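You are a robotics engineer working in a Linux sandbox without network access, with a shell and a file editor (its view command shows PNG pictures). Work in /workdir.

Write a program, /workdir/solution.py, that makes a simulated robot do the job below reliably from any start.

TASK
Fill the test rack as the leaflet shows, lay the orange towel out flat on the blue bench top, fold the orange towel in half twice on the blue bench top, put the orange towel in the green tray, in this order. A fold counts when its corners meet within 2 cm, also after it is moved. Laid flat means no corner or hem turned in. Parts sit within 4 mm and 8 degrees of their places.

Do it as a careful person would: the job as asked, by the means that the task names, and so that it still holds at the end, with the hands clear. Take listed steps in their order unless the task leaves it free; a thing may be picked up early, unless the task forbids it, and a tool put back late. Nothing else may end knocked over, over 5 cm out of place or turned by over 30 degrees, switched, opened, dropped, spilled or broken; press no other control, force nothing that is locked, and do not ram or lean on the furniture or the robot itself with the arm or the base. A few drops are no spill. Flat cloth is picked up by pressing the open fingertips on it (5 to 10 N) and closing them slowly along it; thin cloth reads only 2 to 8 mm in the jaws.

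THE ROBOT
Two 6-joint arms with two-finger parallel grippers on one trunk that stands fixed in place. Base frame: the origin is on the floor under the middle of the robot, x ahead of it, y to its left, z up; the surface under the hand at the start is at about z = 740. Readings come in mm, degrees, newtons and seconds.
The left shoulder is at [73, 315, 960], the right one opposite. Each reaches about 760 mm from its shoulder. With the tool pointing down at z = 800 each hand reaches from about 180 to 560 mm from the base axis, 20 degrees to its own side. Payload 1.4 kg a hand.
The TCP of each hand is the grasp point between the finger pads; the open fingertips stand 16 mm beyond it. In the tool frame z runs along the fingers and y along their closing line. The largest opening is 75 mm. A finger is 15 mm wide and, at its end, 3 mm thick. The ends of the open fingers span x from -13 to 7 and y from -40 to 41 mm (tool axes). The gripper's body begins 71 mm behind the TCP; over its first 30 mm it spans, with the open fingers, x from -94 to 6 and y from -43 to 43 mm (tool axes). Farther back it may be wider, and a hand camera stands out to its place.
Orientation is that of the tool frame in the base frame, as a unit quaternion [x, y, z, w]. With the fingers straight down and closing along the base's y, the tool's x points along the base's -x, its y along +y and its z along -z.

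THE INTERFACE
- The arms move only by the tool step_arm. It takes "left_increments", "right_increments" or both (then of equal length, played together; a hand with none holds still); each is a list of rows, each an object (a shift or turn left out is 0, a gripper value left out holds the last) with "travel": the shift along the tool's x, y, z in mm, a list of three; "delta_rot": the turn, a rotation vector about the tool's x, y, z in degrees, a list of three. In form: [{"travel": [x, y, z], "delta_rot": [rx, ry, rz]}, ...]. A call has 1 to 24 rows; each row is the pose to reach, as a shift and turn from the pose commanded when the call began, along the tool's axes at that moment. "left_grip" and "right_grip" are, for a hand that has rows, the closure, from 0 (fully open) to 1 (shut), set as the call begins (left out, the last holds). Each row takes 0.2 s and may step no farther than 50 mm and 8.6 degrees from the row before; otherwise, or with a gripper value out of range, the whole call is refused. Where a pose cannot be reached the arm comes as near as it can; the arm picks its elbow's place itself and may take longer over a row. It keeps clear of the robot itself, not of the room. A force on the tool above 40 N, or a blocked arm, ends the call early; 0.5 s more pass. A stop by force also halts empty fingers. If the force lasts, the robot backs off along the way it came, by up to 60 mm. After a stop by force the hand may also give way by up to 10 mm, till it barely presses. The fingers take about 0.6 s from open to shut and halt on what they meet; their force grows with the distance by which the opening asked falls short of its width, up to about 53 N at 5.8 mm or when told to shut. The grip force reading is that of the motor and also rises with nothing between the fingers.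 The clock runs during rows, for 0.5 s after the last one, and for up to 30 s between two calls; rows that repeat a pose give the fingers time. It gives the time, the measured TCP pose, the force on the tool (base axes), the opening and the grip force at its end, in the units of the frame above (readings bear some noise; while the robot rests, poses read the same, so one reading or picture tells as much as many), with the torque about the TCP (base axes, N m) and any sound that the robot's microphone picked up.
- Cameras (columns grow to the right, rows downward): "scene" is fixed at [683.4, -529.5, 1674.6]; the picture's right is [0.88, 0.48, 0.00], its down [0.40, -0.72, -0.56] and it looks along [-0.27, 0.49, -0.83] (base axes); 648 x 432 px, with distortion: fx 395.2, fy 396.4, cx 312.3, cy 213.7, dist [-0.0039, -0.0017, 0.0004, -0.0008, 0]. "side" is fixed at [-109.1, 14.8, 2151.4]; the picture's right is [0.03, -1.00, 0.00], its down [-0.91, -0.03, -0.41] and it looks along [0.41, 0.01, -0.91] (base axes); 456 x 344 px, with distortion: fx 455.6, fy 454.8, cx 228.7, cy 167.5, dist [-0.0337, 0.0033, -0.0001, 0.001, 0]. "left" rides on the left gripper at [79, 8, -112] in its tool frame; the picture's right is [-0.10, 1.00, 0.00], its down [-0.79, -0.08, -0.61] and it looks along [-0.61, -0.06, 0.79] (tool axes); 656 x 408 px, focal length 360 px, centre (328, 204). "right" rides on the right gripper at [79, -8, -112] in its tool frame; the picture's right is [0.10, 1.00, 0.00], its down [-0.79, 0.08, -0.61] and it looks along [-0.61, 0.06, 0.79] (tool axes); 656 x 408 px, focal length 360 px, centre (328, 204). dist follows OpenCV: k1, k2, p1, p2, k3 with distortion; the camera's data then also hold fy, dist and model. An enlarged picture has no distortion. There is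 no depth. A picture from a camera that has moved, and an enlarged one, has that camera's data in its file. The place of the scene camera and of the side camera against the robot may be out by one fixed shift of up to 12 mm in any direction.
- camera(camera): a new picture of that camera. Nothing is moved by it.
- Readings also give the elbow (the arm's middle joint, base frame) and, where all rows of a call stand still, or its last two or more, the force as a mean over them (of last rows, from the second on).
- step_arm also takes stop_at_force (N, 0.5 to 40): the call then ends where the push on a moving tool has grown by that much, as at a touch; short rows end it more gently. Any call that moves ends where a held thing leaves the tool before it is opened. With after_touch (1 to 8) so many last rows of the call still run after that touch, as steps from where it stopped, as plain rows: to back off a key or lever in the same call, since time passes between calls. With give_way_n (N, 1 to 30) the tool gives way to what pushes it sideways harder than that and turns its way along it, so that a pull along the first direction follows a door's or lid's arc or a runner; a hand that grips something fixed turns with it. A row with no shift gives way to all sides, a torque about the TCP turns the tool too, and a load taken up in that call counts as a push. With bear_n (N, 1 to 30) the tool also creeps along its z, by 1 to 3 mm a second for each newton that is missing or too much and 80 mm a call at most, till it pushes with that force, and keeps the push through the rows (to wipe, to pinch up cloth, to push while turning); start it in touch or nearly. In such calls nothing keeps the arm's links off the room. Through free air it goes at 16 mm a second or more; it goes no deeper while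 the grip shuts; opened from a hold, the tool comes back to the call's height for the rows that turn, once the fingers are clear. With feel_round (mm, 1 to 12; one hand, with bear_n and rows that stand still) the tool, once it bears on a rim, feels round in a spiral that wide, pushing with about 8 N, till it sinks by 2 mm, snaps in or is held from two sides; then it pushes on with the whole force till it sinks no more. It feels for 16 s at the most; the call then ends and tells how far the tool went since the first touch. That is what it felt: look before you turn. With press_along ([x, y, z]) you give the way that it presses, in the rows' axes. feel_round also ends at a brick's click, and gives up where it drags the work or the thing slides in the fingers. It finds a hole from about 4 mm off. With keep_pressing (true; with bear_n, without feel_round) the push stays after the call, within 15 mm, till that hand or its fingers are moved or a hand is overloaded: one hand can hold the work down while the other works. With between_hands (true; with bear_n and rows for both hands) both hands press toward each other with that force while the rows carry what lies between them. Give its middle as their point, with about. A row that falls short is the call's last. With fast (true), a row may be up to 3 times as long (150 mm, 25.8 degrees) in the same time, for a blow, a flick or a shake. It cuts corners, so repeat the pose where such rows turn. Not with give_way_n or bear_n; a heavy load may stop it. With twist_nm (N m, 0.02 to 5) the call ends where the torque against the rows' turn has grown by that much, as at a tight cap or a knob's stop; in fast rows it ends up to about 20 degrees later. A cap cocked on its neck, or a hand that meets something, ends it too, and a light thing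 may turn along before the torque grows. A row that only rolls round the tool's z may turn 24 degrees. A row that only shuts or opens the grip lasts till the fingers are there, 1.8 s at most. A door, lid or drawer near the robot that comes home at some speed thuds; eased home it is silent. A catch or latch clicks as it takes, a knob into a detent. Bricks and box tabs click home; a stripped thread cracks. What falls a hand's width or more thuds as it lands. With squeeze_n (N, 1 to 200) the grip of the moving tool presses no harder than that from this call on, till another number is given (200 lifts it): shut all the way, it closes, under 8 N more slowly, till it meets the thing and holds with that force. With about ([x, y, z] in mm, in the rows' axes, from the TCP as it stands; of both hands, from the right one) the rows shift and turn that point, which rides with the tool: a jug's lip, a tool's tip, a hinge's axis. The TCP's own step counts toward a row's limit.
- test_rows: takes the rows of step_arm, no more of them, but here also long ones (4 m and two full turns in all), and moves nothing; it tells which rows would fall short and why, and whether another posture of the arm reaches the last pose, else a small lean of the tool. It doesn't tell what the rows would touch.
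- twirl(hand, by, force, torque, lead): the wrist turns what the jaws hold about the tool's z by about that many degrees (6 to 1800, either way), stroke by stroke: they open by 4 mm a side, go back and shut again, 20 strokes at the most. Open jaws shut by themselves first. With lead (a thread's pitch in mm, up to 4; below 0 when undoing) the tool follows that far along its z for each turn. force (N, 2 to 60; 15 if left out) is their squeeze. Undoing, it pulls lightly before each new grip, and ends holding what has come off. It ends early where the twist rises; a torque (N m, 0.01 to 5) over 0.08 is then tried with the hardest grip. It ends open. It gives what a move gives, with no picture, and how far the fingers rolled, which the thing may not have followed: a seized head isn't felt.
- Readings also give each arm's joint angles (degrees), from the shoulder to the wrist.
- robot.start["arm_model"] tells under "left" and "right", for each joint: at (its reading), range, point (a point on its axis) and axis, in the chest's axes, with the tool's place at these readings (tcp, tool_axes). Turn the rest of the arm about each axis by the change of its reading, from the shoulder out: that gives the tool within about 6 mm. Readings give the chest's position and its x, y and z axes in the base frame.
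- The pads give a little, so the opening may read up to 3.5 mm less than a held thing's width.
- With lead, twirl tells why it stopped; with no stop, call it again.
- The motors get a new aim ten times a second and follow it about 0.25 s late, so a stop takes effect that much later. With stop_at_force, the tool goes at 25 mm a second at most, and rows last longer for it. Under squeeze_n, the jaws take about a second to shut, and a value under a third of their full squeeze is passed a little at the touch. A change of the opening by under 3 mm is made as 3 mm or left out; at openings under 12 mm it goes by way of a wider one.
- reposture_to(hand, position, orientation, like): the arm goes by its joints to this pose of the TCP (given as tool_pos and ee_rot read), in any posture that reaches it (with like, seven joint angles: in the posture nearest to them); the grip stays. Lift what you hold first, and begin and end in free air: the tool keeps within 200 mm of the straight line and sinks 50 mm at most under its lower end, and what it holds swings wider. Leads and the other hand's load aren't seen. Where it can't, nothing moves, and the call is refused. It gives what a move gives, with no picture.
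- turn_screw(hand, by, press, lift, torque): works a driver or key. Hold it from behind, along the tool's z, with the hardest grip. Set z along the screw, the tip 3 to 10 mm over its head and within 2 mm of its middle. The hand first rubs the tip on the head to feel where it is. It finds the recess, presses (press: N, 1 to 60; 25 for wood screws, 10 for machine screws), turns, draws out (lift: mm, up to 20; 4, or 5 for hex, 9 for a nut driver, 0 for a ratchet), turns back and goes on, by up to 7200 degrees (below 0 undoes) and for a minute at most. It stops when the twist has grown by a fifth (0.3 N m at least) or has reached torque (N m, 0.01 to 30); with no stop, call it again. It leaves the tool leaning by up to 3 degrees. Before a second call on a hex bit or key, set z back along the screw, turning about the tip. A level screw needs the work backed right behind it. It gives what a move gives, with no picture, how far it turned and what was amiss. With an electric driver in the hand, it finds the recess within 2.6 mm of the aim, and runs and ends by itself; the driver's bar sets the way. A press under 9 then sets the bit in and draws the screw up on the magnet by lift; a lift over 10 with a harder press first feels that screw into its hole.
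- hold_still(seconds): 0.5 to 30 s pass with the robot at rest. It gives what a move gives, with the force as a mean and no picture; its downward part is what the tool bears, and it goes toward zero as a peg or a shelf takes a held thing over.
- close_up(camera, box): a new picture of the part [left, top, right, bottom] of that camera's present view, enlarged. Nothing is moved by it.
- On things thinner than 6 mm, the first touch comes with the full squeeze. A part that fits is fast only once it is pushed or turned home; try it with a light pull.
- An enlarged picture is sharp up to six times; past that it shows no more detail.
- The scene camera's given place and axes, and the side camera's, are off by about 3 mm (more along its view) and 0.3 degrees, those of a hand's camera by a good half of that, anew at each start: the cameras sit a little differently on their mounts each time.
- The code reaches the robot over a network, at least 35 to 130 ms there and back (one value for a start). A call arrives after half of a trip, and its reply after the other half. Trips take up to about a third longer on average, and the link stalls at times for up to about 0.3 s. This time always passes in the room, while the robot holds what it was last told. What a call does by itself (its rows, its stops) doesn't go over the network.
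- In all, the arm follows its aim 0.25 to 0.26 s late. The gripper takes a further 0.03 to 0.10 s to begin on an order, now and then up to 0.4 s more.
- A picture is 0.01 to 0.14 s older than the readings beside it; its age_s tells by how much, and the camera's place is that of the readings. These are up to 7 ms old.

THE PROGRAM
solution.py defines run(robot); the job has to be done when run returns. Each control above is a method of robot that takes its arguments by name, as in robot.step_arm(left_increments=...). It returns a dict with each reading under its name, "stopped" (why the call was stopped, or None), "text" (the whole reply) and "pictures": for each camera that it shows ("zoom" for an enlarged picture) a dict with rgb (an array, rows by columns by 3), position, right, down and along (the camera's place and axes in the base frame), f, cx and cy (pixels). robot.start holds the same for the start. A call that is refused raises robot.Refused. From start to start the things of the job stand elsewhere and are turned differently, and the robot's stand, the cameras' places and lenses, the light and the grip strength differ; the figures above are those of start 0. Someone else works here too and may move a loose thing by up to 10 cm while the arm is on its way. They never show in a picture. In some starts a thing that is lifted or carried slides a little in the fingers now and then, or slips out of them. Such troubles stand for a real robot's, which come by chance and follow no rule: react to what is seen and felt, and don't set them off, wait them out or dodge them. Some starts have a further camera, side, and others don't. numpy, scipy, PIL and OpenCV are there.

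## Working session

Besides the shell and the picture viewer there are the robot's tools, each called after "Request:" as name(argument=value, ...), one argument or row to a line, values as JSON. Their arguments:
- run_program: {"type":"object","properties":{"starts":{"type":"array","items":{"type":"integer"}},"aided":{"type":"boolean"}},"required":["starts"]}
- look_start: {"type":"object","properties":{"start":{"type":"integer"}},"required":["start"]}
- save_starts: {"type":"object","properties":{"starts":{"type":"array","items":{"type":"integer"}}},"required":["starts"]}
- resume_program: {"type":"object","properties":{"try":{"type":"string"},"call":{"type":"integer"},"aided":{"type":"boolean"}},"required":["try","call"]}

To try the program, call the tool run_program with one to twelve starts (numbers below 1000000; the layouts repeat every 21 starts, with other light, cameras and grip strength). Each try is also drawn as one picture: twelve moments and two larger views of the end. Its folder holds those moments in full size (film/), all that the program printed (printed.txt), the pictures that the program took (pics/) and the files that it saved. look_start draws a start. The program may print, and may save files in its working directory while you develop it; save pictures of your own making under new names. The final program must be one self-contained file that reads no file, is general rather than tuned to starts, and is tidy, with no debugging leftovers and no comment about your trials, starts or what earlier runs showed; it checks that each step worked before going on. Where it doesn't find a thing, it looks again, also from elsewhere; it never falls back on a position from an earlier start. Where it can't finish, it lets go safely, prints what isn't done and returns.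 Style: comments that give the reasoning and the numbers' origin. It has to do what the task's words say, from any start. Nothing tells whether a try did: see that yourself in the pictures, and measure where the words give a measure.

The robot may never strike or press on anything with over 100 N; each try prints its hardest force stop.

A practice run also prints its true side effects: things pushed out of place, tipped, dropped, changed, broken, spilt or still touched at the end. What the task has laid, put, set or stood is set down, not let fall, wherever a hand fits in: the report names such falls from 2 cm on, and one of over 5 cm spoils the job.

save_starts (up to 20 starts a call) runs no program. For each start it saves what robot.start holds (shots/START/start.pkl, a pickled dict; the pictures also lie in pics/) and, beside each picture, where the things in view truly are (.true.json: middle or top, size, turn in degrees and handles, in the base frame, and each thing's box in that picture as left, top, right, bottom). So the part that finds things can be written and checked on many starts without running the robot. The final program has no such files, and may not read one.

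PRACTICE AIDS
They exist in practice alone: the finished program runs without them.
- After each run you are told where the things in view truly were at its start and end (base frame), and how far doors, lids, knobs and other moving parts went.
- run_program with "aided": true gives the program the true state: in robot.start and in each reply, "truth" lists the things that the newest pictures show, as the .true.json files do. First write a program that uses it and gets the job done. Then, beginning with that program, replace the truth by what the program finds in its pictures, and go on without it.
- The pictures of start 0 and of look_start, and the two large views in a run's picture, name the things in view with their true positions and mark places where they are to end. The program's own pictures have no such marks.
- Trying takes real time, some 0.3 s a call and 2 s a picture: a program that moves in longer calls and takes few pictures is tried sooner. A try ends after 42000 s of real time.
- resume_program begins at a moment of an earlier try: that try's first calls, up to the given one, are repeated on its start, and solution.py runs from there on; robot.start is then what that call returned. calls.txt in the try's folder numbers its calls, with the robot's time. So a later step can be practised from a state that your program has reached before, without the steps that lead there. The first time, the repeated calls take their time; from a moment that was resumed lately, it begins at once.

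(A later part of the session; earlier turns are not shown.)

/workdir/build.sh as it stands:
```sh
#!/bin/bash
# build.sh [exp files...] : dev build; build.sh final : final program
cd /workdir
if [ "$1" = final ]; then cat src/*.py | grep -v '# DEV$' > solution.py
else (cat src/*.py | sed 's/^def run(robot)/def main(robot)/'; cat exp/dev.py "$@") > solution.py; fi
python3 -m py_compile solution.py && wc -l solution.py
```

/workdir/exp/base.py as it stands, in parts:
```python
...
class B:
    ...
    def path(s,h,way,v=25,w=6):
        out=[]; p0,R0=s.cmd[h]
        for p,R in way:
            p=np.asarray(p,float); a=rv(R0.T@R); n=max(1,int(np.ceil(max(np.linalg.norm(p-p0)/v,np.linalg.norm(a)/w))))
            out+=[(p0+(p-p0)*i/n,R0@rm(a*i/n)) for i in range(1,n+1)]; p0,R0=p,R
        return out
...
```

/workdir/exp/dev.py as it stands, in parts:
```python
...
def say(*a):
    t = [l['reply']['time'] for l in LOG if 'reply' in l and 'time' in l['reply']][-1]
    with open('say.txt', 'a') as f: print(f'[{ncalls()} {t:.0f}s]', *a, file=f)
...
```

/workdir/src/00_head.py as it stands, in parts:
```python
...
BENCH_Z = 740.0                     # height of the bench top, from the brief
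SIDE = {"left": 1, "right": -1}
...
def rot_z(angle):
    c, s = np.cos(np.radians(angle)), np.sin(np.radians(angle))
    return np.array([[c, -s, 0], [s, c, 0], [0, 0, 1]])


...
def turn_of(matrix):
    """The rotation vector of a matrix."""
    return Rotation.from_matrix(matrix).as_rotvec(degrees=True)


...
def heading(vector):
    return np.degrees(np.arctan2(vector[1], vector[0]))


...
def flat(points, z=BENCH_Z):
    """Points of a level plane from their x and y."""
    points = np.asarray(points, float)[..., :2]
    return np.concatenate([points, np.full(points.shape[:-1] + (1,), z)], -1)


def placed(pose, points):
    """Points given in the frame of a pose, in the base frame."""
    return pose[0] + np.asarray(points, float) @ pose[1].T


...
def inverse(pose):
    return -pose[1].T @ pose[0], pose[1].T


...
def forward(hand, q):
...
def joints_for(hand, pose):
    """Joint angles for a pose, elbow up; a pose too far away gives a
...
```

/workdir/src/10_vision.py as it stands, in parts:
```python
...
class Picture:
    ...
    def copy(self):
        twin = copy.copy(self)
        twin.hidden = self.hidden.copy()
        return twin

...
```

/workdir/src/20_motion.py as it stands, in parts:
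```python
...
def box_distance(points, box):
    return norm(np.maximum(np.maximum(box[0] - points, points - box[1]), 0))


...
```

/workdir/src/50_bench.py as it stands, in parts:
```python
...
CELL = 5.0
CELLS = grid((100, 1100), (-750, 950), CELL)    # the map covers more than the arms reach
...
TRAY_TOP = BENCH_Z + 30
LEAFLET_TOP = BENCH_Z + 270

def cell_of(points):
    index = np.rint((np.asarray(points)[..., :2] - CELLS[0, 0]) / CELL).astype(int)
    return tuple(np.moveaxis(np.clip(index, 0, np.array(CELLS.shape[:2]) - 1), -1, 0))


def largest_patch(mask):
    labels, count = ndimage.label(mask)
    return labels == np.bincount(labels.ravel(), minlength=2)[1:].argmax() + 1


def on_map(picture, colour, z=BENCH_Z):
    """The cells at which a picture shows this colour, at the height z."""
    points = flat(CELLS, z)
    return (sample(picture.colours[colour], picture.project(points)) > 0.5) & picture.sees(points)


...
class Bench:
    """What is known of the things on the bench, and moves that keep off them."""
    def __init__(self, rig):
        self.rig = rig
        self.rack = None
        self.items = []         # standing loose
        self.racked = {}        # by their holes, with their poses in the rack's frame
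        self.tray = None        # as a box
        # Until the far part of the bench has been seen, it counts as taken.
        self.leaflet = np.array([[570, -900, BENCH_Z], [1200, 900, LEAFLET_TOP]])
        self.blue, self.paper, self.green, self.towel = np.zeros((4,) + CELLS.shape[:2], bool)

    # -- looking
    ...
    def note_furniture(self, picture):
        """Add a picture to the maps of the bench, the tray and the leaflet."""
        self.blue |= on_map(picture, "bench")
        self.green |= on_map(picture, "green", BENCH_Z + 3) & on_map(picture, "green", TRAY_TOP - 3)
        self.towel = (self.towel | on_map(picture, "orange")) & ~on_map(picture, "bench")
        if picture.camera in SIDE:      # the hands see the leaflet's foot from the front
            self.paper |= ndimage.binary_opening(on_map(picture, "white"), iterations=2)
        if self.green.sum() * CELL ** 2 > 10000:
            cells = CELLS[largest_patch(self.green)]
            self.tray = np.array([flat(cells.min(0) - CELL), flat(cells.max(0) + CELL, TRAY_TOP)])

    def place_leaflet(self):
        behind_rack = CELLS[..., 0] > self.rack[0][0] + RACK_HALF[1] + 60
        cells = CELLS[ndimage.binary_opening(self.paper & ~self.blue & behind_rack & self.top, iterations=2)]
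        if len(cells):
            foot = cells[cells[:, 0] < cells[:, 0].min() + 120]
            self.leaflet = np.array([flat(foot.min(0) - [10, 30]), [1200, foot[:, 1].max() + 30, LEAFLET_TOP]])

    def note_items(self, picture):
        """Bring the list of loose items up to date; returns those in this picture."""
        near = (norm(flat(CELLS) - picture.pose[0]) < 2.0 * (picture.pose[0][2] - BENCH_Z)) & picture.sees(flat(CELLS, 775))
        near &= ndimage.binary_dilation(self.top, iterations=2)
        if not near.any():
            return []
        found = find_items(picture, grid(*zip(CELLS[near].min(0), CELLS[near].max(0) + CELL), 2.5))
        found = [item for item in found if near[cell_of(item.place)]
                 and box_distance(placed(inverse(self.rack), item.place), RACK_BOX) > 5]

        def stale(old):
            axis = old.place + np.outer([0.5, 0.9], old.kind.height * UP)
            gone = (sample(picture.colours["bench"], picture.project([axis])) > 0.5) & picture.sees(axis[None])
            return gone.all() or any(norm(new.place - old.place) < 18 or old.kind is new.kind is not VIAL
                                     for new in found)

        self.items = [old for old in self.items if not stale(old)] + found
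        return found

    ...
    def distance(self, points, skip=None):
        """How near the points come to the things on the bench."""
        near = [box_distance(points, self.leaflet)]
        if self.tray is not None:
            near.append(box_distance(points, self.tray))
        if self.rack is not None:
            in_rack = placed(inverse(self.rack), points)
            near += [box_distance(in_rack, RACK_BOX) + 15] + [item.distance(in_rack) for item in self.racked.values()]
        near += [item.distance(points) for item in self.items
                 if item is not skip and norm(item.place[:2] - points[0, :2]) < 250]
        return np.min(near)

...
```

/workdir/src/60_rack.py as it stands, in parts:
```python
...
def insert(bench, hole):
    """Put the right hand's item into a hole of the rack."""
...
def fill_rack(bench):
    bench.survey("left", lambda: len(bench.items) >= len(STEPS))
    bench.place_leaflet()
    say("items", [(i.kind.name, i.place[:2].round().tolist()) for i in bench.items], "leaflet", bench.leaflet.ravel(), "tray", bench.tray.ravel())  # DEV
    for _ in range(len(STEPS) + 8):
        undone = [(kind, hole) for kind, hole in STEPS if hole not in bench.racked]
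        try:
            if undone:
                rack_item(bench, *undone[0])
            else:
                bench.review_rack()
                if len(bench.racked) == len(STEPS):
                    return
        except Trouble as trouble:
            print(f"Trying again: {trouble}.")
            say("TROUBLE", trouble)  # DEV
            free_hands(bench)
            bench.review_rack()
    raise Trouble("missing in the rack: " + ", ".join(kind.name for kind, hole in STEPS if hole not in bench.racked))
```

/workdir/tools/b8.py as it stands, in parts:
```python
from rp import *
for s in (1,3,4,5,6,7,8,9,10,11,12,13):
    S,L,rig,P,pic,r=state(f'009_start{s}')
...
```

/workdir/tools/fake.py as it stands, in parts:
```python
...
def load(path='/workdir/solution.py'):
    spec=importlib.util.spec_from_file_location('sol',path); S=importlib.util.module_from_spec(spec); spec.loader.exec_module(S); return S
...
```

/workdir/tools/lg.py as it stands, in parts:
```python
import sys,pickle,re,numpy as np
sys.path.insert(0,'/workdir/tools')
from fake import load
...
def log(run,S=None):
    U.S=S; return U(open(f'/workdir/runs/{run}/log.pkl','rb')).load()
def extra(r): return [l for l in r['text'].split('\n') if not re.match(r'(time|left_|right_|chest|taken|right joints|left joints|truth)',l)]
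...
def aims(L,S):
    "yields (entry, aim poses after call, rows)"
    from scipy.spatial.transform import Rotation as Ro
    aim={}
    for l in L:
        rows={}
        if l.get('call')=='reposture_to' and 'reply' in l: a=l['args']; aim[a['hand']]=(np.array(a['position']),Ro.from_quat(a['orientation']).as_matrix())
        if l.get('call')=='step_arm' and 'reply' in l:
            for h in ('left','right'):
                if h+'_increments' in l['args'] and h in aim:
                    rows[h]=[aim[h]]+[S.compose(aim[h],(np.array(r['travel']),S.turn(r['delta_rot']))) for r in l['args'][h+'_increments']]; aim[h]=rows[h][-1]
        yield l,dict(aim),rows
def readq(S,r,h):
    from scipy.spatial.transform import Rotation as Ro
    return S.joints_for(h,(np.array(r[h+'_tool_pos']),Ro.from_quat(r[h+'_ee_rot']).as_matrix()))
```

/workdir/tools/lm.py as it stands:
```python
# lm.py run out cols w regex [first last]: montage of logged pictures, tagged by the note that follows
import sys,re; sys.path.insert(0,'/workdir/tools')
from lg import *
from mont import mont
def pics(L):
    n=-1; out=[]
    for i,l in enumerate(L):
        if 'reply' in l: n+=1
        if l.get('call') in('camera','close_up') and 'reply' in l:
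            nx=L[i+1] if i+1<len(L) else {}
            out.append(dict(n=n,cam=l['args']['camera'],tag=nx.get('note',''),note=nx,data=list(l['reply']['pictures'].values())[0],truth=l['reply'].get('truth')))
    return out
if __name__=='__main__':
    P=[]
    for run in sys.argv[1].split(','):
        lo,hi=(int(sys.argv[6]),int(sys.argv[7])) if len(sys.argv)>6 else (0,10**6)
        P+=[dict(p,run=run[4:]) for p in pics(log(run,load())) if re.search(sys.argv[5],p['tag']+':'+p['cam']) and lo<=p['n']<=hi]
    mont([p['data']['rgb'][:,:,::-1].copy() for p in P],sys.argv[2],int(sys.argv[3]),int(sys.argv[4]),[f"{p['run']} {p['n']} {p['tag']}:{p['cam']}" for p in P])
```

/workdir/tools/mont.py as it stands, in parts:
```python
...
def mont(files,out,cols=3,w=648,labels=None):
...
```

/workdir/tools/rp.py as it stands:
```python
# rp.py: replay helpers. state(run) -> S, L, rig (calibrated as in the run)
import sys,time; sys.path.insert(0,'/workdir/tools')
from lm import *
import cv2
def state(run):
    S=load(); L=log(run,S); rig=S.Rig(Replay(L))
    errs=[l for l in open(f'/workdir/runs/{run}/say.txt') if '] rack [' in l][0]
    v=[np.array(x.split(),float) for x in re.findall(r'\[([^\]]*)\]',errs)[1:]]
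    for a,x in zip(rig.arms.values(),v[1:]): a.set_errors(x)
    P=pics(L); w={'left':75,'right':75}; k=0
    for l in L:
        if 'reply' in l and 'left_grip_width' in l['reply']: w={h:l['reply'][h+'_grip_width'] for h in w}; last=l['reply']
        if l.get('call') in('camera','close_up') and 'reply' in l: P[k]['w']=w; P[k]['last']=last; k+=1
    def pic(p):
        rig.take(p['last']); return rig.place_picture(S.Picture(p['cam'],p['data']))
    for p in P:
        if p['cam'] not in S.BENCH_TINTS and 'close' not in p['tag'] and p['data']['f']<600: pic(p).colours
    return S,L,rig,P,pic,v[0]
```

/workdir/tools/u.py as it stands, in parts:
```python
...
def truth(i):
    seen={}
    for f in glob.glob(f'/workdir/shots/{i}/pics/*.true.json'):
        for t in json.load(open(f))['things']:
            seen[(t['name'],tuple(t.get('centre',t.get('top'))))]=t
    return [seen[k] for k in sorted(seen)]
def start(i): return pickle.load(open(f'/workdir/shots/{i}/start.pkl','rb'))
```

View /workdir/v/a.png

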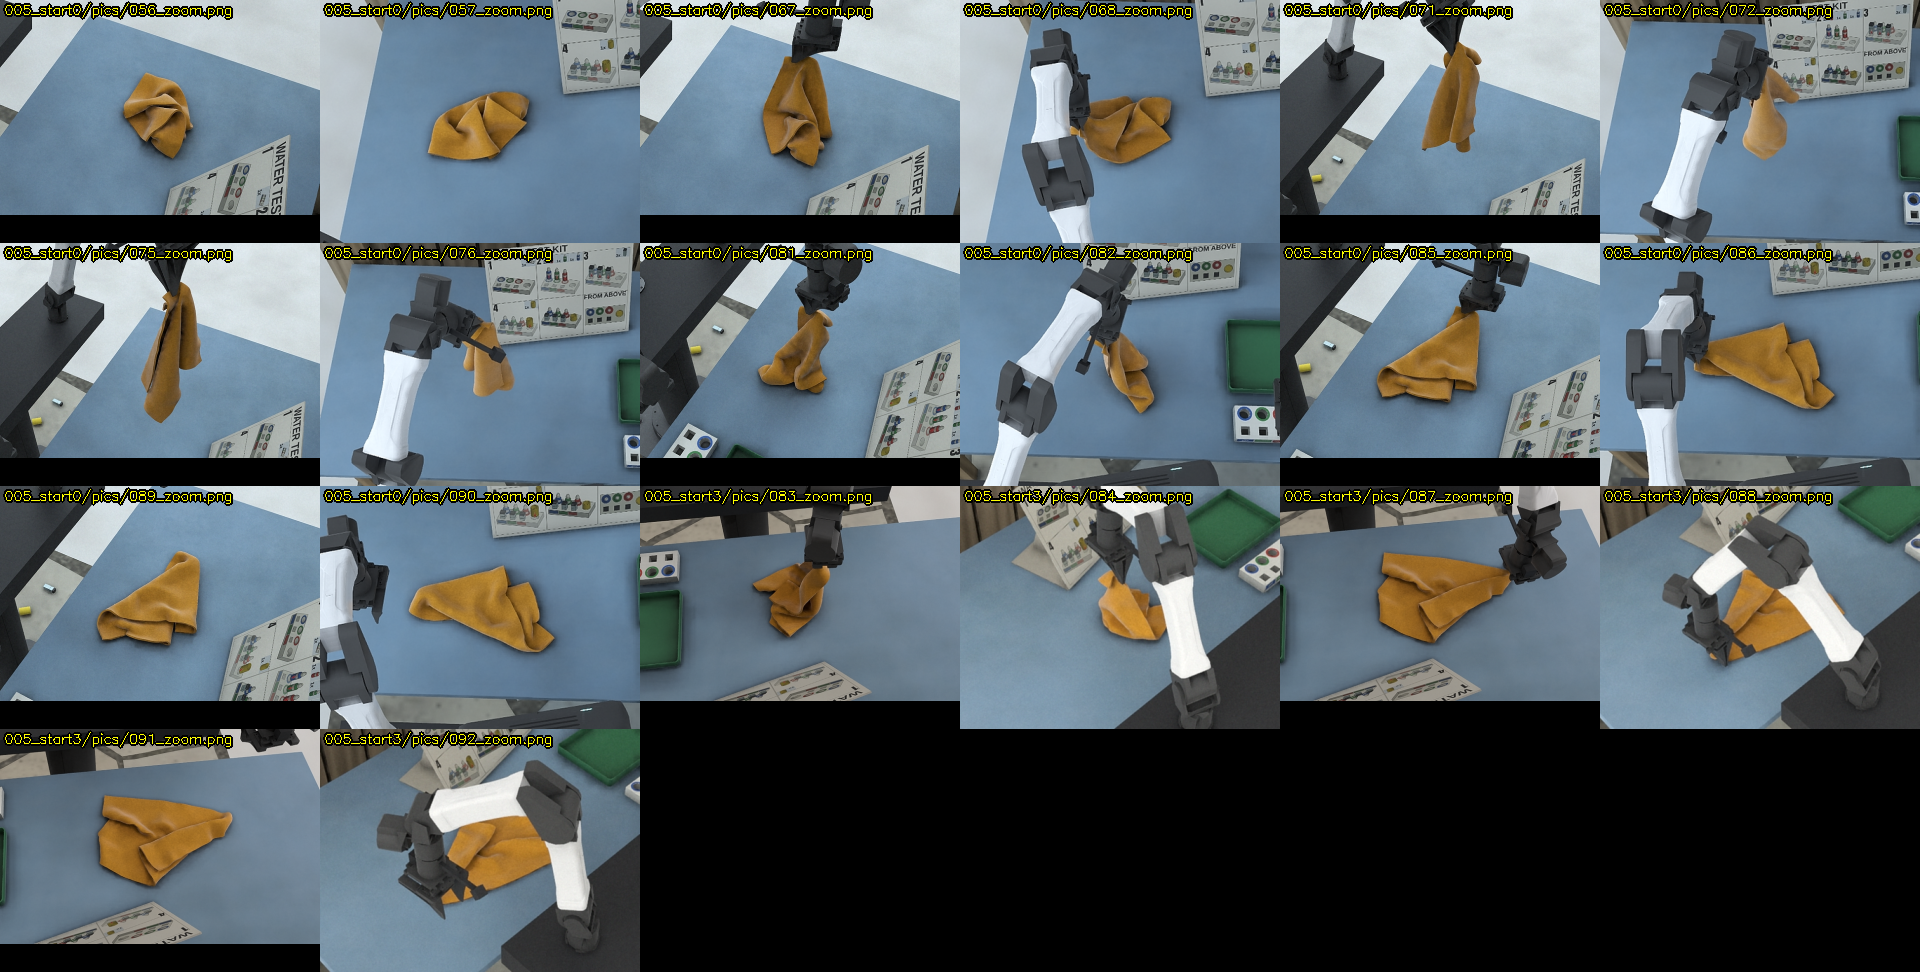

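```bash
cd /workdir && cat > tools/c4.py <<'E'
import sys; sys.path.insert(0,'/workdir/tools')
import u,numpy as np
for i in range(21):
    T={t['name']:t for t in u.truth(i)}
    b=T['blue bench top']; lf=[t for n,t in T.items() if 'leaflet' in n]; tw=T['orange towel']
    print(i,b.get('top') or b.get('centre'),'tray',T['green tray']['centre'][:2],T['green tray']['yaw'],'leaf',[(t.get('centre'),t.get('size'),t.get('yaw')) for t in lf],'tw',tw['centre'],'side' in u.start(i)['pictures'],np.int32(u.start(i)['pictures']['scene']['position']))
print(tw)
E
python3 tools/c4.py; python3 - <<'E'
import sys; sys.path.insert(0,'/workdir/tools')
from lg import *
import collections,glob,os
S=load(); c=collections.Counter()
for run in sorted(os.listdir('/workdir/runs')):
    try: L=log(run,S)
    except Exception as e: continue
    for l in L:
        if isinstance(l,dict) and isinstance(l.get('reply'),dict) and l.get('call') in('step_arm','reposture_to'):
            for x in extra(l['reply']): c[re.sub(r'[-\d.]+','#',x)[:150]]+=1
        elif isinstance(l,dict) and 'text' in l:
            for x in extra(l): c[re.sub(r'[-\d.]+','#',x)[:150]]+=1
for k,v in c.most_common(25): print(v,k)
E
```

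```text
60 # times; it has an f, cx and cy of its own
28 heard: thud
14 heard: thud, thud
5 left hand out of reach, approached as far as the arm can: row # (row #: the arm would meet the other arm; short by # mm and # degrees)
5 right hand out of reach, approached as far as the arm can: row # (row #: the arm would meet the robot's body; short by # mm and # degrees)
4 the right tool went since the first touch: [#, #, #]
1 stopped in row # (right hand): the force on the tool changed by as much as was asked; the commanded pose now lies on the row's line, as far along as tTraceback (most recent call last):
  File "/workdir/tools/c4.py", line 6, in <module>
    print(i,b.get('top') or b.get('centre'),'tray',T['green tray']['centre'][:2],T['green tray']['yaw'],'leaf',[(t.get('centre'),t.get('size'),t.get('yaw')) for t in lf],'tw',tw['centre'],'side' in u.start(i)['pictures'],np.int32(u.start(i)['pictures']['scene']['position']))
                                                   ~~~~~~~~~~~~~~~^^^^^^^^^^
KeyError: 'centre'
```

```bash
cd /workdir && cat > tools/c4.py <<'E'
import sys; sys.path.insert(0,'/workdir/tools')
import u,numpy as np
g=lambda t:t.get('centre') or t.get('top')
for i in range(21):
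    T={t['name']:t for t in u.truth(i)}
    b=T['blue bench top']; lf=[t for n,t in T.items() if 'leaflet' in n]; tw=T['orange towel']
    print(i,g(b)[:2],'tray',g(T['green tray'])[:2],T['green tray'].get('yaw'),'leaf',[(g(t),t.get('size'),t.get('yaw')) for t in lf],'tw',g(tw),'side' in u.start(i)['pictures'],np.int32(u.start(i)['pictures']['scene']['position']))
print(tw,list(T),lf)
E
python3 tools/c4.py; grep -h "items" runs/009*/say.txt | sed 's/.*leaflet/leaflet/'
```

```text
0 [615.0, -10.0] tray [530.0, -350.0] -90.0 leaf [] tw [586.0, 337.0, 762.0] True [ 683 -529 1674]
1 [715.0, -10.0] tray [630.0, -350.0] -90.0 leaf [] tw [693.0, 331.0, 762.0] True [ 184  494 1731]
2 [565.0, 140.0] tray [480.0, -200.0] -90.0 leaf [] tw [499.0, 417.0, 762.0] True [ 912   26 1720]
3 [565.0, 40.0] tray [480.0, -300.0] -90.0 leaf [] tw [521.0, 330.0, 762.0] True [ 921   35 1704]
4 [665.0, 40.0] tray [580.0, -300.0] -90.0 leaf [] tw [604.0, 316.0, 761.0] True [ 986 -299 1649]
5 [615.0, -10.0] tray [530.0, -350.0] -90.0 leaf [] tw [486.0, 238.0, 761.0] True [ 951 -352 1611]
6 [665.0, -10.0] tray [580.0, -350.0] -90.0 leaf [] tw [581.0, 256.0, 763.0] True [ 937  838 1777]
7 [665.0, 40.0] tray [580.0, -300.0] -90.0 leaf [] tw [573.0, 321.0, 762.0] True [ 159 1133 1746]
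8 [665.0, 40.0] tray [580.0, -300.0] -90.0 leaf [] tw [647.0, 346.0, 761.0] True [ 458  806 1560]
9 [665.0, 40.0] tray [580.0, -300.0] -90.0 leaf [] tw [598.0, 319.0, 761.0] True [ 629  771 1633]
10 [565.0, 40.0] tray [480.0, -300.0] -90.0 leaf [] tw [511.0, 342.0, 761.0] True [ -36  812 1408]
11 [615.0, -10.0] tray [530.0, -350.0] -90.0 leaf [] tw [582.0, 343.0, 762.0] True [ 210  620 1744]
12 [665.0, 40.0] tray [580.0, -300.0] -90.0 leaf [] tw [604.0, 329.0, 763.0] True [ 571 -726 1541]
13 [515.0, 190.0] tray [430.0, -150.0] -90.0 leaf [] tw [446.0, 458.0, 762.0] True [-289 -789 2150]
14 [615.0, 90.0] tray [530.0, -250.0] -90.0 leaf [] tw [586.0, 375.0, 762.0] True [ 887 -820 1710]
15 [565.0, 40.0] tray [480.0, -300.0] -90.0 leaf [] tw [501.0, 398.0, 760.0] True [ 555  869 1512]
16 [565.0, 40.0] tray [480.0, -300.0] -90.0 leaf [] tw [517.0, 315.0, 761.0] True [ 805 1082 1759]
17 [615.0, -10.0] tray [530.0, -350.0] -90.0 leaf [] tw [568.0, 289.0, 762.0] True [ 806 -524 1636]
18 [615.0, 90.0] tray [530.0, -250.0] -90.0 leaf [] tw [567.0, 361.0, 760.0] True [ 206  682 1718]
19 [665.0, 40.0] tray [580.0, -300.0] -90.0 leaf [] tw [639.0, 321.0, 760.0] True [ 366  845 1492]
20 [565.0, 40.0] tray [480.0, -300.0] -90.0 leaf [] tw [489.0, 398.0, 762.0] True [ 910 -206 1642]
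{'name': 'orange towel', 'centre': [489.0, 398.0, 762.0], 'corners': [[403.0, 349.0, 771.0], [584.0, 316.0, 745.0], [501.0, 477.0, 758.0], [375.0, 492.0, 757.0]], 'top_z': 818.0, 'own_corners': [[485.0, 433.0, 743.0], [576.0, 349.0, 744.0], [510.0, 301.0, 769.0], [385.0, 462.0, 743.0]], 'lies_open': 0.27, 'box': [332, 37, 513, 228]} ['acidity test bottle', 'ammonia test bottle', 'blue bench top', 'green tray', 'nitrite test bottle', 'orange towel', 'sample cup', 'sample vial', 'test rack', 'towel tray'] []
leaflet [ 755. -230.  740. 1200.  255. 1010.] tray [ 525. -485.  740.  740. -220.  770.]
leaflet [ 625. -180.  740. 1200.  310. 1010.] tray [ 375. -435.  740.  585. -150.  770.]
leaflet [ 645. -300.  740. 1200.  200. 1010.] tray [ 425. -480.  740.  640. -220.  770.]
leaflet [ 710. -190.  740. 1200.  310. 1010.] tray [ 475. -435.  740.  680. -165.  770.]
leaflet [ 455.  325.  740. 1200.  410. 1010.] tray [ 325. -280.  740.  530.  -10.  770.]
leaflet [ 610. -265.  740. 1200.  225. 1010.] tray [ 375. -435.  740.  585. -165.  770.]
leaflet [ 545.  315.  740. 1200.  415. 1010.] tray [ 475. -435.  740.  685. -170.  770.]
leaflet [ 685. -245.  740. 1200.  255. 1010.] tray [ 420. -485.  740.  635. -200.  770.]
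leaflet [ 705. -270.  740. 1200.  230. 1010.] tray [ 475. -480.  740.  685. -210.  770.]
leaflet [ 720. -255.  740. 1200.  235. 1010.] tray [ 475. -430.  740.  685. -165.  770.]
leaflet [ 545.  225.  740. 1200.  745. 1010.] tray [ 470. -430.  740.  690. -165.  770.]
leaflet [ 620. -240.  740. 1200.  315. 1010.] tray [ 480. -435.  740.  685. -165.  770.]
```

```bash
cd /workdir && cat > tools/c5.py <<'E'
from rp import *
ims=[];lab=[]
for s in (1,3,4,5,8,13,9,7):
    S,L,rig,P,pic,r=state(f'009_start{s}'); b=S.Bench(rig); b.rack=(r,S.rot_z(0))
    n=int(re.findall(r'\[(\d+) \d+s\] items',open(f'runs/009_start{s}/say.txt').read())[0])
    for p in P:
        if p['n']<=n and p['data']['f']<600: b.note_furniture(pic(p))
    im=np.zeros(b.blue.shape+(3,),np.uint8); im[b.top]=(70,70,70); im[b.blue]=(200,120,60); im[b.green]=(0,200,0); im[b.towel&~b.blue]=(0,140,255); im[b.paper&~b.blue]=255; im[b.paper&b.towel&~b.blue]=(255,0,255)
    b.place_leaflet(); a,c=S.cell_of(b.leaflet[0]),S.cell_of(b.leaflet[1]); cv2.rectangle(im,(int(a[1]),int(a[0])),(int(c[1]),int(c[0])),(0,0,255))
    ims.append(im[::-1,::-1].copy()); lab.append(str(s))
mont(ims,'v/a.png',3,600,lab)
E
python3 tools/c5.py
```

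```text
(no output)
```

View /workdir/v/a.png

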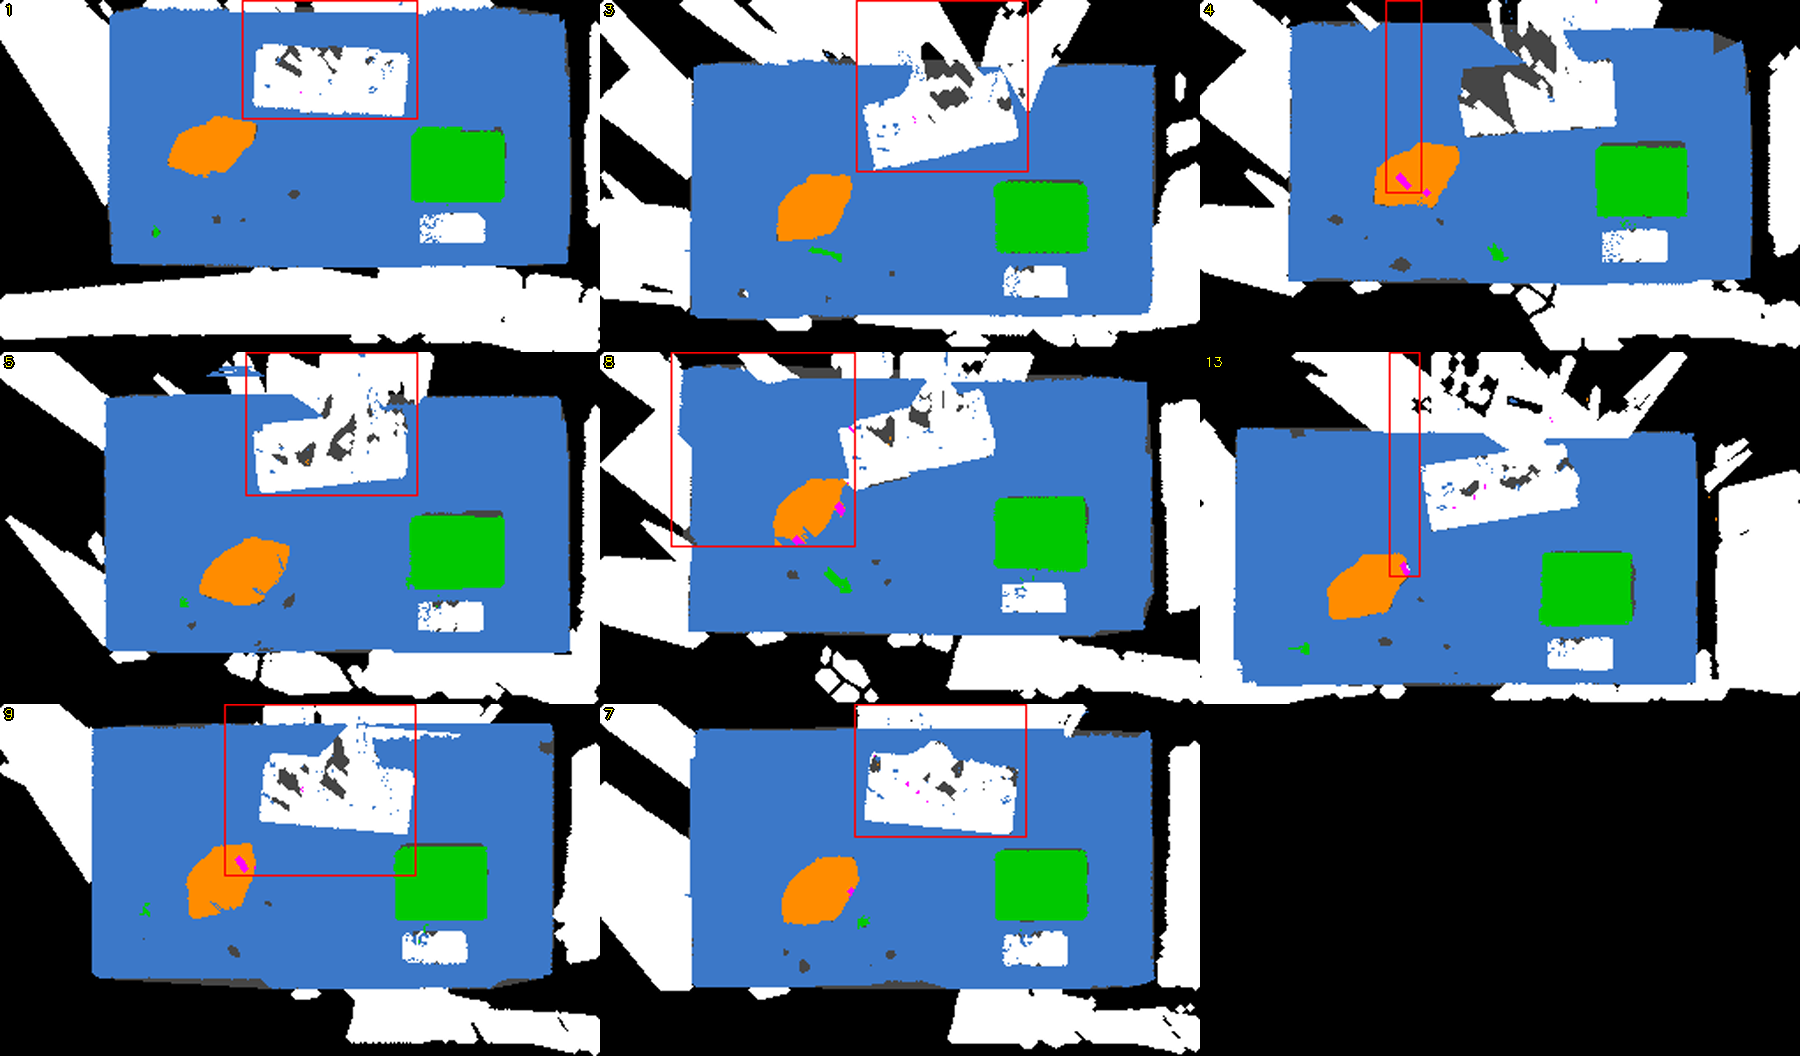

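```bash
cd /workdir && python3 - <<'E'
s=open('src/50_bench.py').read()
s=s.replace('''        # Until the far part of the bench has been seen, it counts as taken.
        self.leaflet = np.array([[570, -900, BENCH_Z], [1200, 900, LEAFLET_TOP]])
        self.blue, self.paper, self.green, self.towel = np.zeros((4,) + CELLS.shape[:2], bool)
''','''        # The pose of the middle of the leaflet's front foot, and half its width.
        # Until the far part of the bench has been seen, all of it counts as taken.
        self.leaflet = (np.array([570, 0, BENCH_Z]), np.eye(3)), 900
        self.blue, self.green, self.towel = np.zeros((3,) + CELLS.shape[:2], bool)
''')
s=s.replace('''        if picture.camera in SIDE:      # the hands see the leaflet's foot from the front
            self.paper |= ndimage.binary_opening(on_map(picture, "white"), iterations=2)
''','')
s=s.replace("maps of the bench, the tray and the leaflet","maps of the bench, the tray and the towel")
a=s.index('    def place_leaflet'); b=s.index('    def note_items')
s=s[:a]+'''    def place_leaflet(self):
        """The leaflet stands on the largest part of the top that no picture shows bare."""
        covered = self.top & ~ndimage.binary_opening(self.blue) & ~ndimage.binary_dilation(self.towel | self.green)
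        covered = largest_patch(ndimage.binary_opening(covered & (CELLS[..., 0] > 450), iterations=5))
        if covered.any():
            front = CELLS[covered.argmax(0), range(covered.shape[1])][covered.any(0)]
            axes = rot_z(-np.degrees(np.arctan(np.median(np.divide(*(front[10:] - front[:-10]).T)))))
            local = flat(CELLS[covered]) @ axes
            foot = local[local[:, 0] < local[:, 0].min() + 100]
            low, high = foot.min(0) - CELL, foot.max(0) + CELL
            self.leaflet = (axes @ [low[0], (low[1] + high[1]) / 2, BENCH_Z], axes), (high[1] - low[1]) / 2 + 10

    def leaflet_distance(self, points):
        local = placed(inverse(self.leaflet[0]), points)
        local[..., 0] -= LEAFLET_SLOPE * np.maximum(local[..., 2], 0)
        return box_distance(local, np.array([[0, -self.leaflet[1], -99], [999, self.leaflet[1], LEAFLET_HEIGHT]]))

'''+s[b:]
s=s.replace("LEAFLET_TOP = BENCH_Z + 270","LEAFLET_HEIGHT, LEAFLET_SLOPE = 275.0, 0.2   # it stands like a tent, its front leaning back")
s=s.replace("near = [box_distance(points, self.leaflet)]","near = [self.leaflet_distance(points)]")
open('src/50_bench.py','w').write(s)
s=open('src/60_rack.py').read()
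s=s.replace('bench.leaflet.ravel()','bench.leaflet[0][0], round(heading(bench.leaflet[0][1][:, 0])), bench.leaflet[1]')
open('src/60_rack.py','w').write(s)
s=open('tools/c5.py').read()
s=s.replace("; im[b.paper&~b.blue]=255; im[b.paper&b.towel&~b.blue]=(255,0,255)","")
a=s.index("a,c=S.cell_of"); b=s.index("\n    ims.append")
s=s[:a]+"im[b.leaflet_distance(S.flat(S.CELLS))==0,2]=255"+s[b:]
s=s.replace("(1,3,4,5,8,13,9,7)","(1,3,4,5,6,7,8,9,10,11,12,13)").replace("3,600","4,400")
s+='''
q=pic([p for p in P if p['cam']=='scene'][0]); (o,A),w=b.leaflet; im=q.rgb[:,:,::-1].copy()
'''
open('tools/c5.py','w').write(s)
E
./build.sh; python3 tools/c5.py; cat > tools/c6.py <<'E'
from rp import *
S=load(); X=[];Y=[]
for run in ('009_start3','009_start12'):
    L=log(run,S)
    for l,aim,rows in aims(L,S):
        if l.get('call')=='step_arm' and 'reply' in l:
            r=l['reply']
            for h in rows:
                q=readq(S,r,h); d=S.joints_for(h,aim[h])-q; p,R=S.forward(h,q); J=[]
                for e in np.eye(6):
                    p2,R2=S.forward(h,q+1e-3*e); J.append(np.r_[(p2-p)*1e3/1000,np.radians(S.turn_of(R2@R.T))*1e3]*57.3)
                X.append(d); Y.append(np.array(J)@np.r_[r[h+'_ft_force'],r[h+'_moment']])
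X=np.array(X);Y=np.array(Y)
for j in range(6):
    k=np.polyfit(X[:,j],Y[:,j],1); print(j,k.round(3).tolist(),np.std(Y[:,j]-np.polyval(k,X[:,j])).round(3),np.std(Y[:,j]).round(3))
E
python3 tools/c6.py
```

```text
1556 solution.py
0 [-0.544, 0.028] 0.218 0.27
1 [-0.515, 0.011] 0.891 1.083
2 [-1.262, 0.223] 0.852 1.275
3 [-0.056, 0.185] 0.867 0.868
4 [-0.045, 0.044] 0.159 0.16
5 [-0.1, 0.001] 0.103 0.116
```

View /workdir/v/a.png

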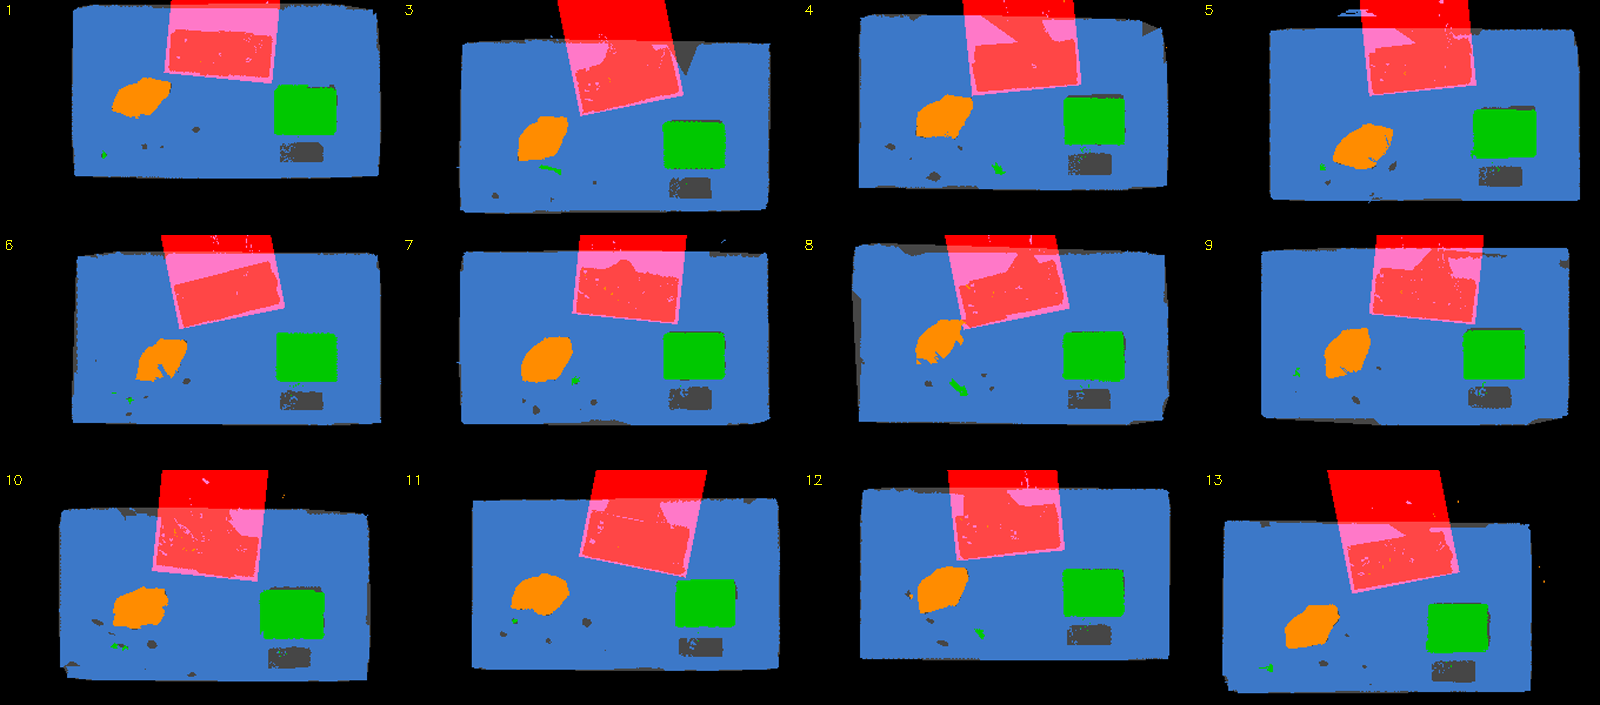

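```bash
cd /workdir && cat > tools/c6.py <<'E'
from rp import *
S=load()
for run in ('009_start3','009_start12','009_start7'):
    X=[];Y=[];M=[];XM=[];Q=[]
    L=log(run,S)
    for l,aim,rows in aims(L,S):
        if l.get('call')=='step_arm' and 'reply' in l:
            r=l['reply']
            for h in rows:
                q=readq(S,r,h); d=S.joints_for(h,aim[h])-q; p,R=S.forward(h,q); J=[]
                for e in np.eye(6):
                    p2,R2=S.forward(h,q+1e-3*e); J.append(np.r_[(p2-p)*1e3/1000,np.radians(S.turn_of(R2@R.T))*1e3]*57.3)
                A=np.linalg.inv(np.array(J))*d
                X.append(A[:3]); Y.append(r[h+'_ft_force']); XM.append(A[3:]); M.append(r[h+'_moment'])
    X=np.concatenate(X);Y=np.concatenate(Y); k=np.linalg.lstsq(X,Y,rcond=None)[0]
    print(k.round(2).tolist(),np.std(Y-X@k),np.std(Y), np.std(np.concatenate(M)),np.std(np.concatenate(XM)@k))
E
python3 tools/c6.py; grep -h "home\|down" runs/009_start3/say.txt | head -20
```

```text
[-0.67, -0.62, -0.56, -0.29, -0.52, -0.08] 1.4971919863770522 3.1452049162719886 0.05685360941172808 0.5374803576825965
[-0.73, -0.71, -0.67, -0.03, -0.55, -0.05] 1.5691196484135104 2.769897197855009 0.05163568786013909 0.4796095581516392
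[-0.69, -0.75, -0.48, -0.32, 0.47, -0.02] 1.3029461724332965 2.8513867371889674 0.05335133441069605 0.5327309772179866
[85 160s] down 11.5 [  0.7   0.2 -15.9] [-0.7  0.6  2.9]
[86 162s] home 25.1 [0.2 0.5 5.9]
[115 220s] down 11.5 [ -0.4  -0.8 -16.3] [0.4 2.  2.6]
[116 222s] home 23.6 [0.2 0.  8.6]
[154 290s] down 9.4 [ -0.2   0.2 -12.4] [-0.3 -0.3  2.7]
[155 292s] home 22.6 [-1.   0.5  6.8]
[180 343s] down 2.0 [ -1.2  -0.  -10.7] [ 0.1  0.9 13.2]
[184 348s] down 9.9 [  0.5   0.2 -17.4] [0.  1.2 3. ]
[185 350s] home 22.3 [-2.3  0.3  7.8]
[215 410s] down 11.4 [  0.8   0.2 -15.1] [-0.8  1.1  3.2]
[216 412s] home 23.6 [0.1 1.3 8.2]
[244 471s] down 10.9 [ -0.3   0.4 -19.4] [0.4 0.7 2.4]
[245 473s] home 23.2 [-2.7  1.3  8.5]
[279 536s] down 2.5 [-1.6  0.5 -4.4] [-0.8  0.6 11.4]
[285 543s] down 1.4 [ 0.7 -0.2 -3.4] [-1.9  1.9 13.6]
[289 548s] down 1.5 [-0.9 -0.6 -5.1] [-0.9  0.9 14.9]
[323 604s] down 3.2 [-0.5 -0.7 -7.1] [-2.8  1.2 11.5]
[327 608s] down 9.4 [  1.9  -0.4 -12.5] [0.8 0.9 4.2]
[328 610s] home 22.5 [0.4 0.7 8.3]
```

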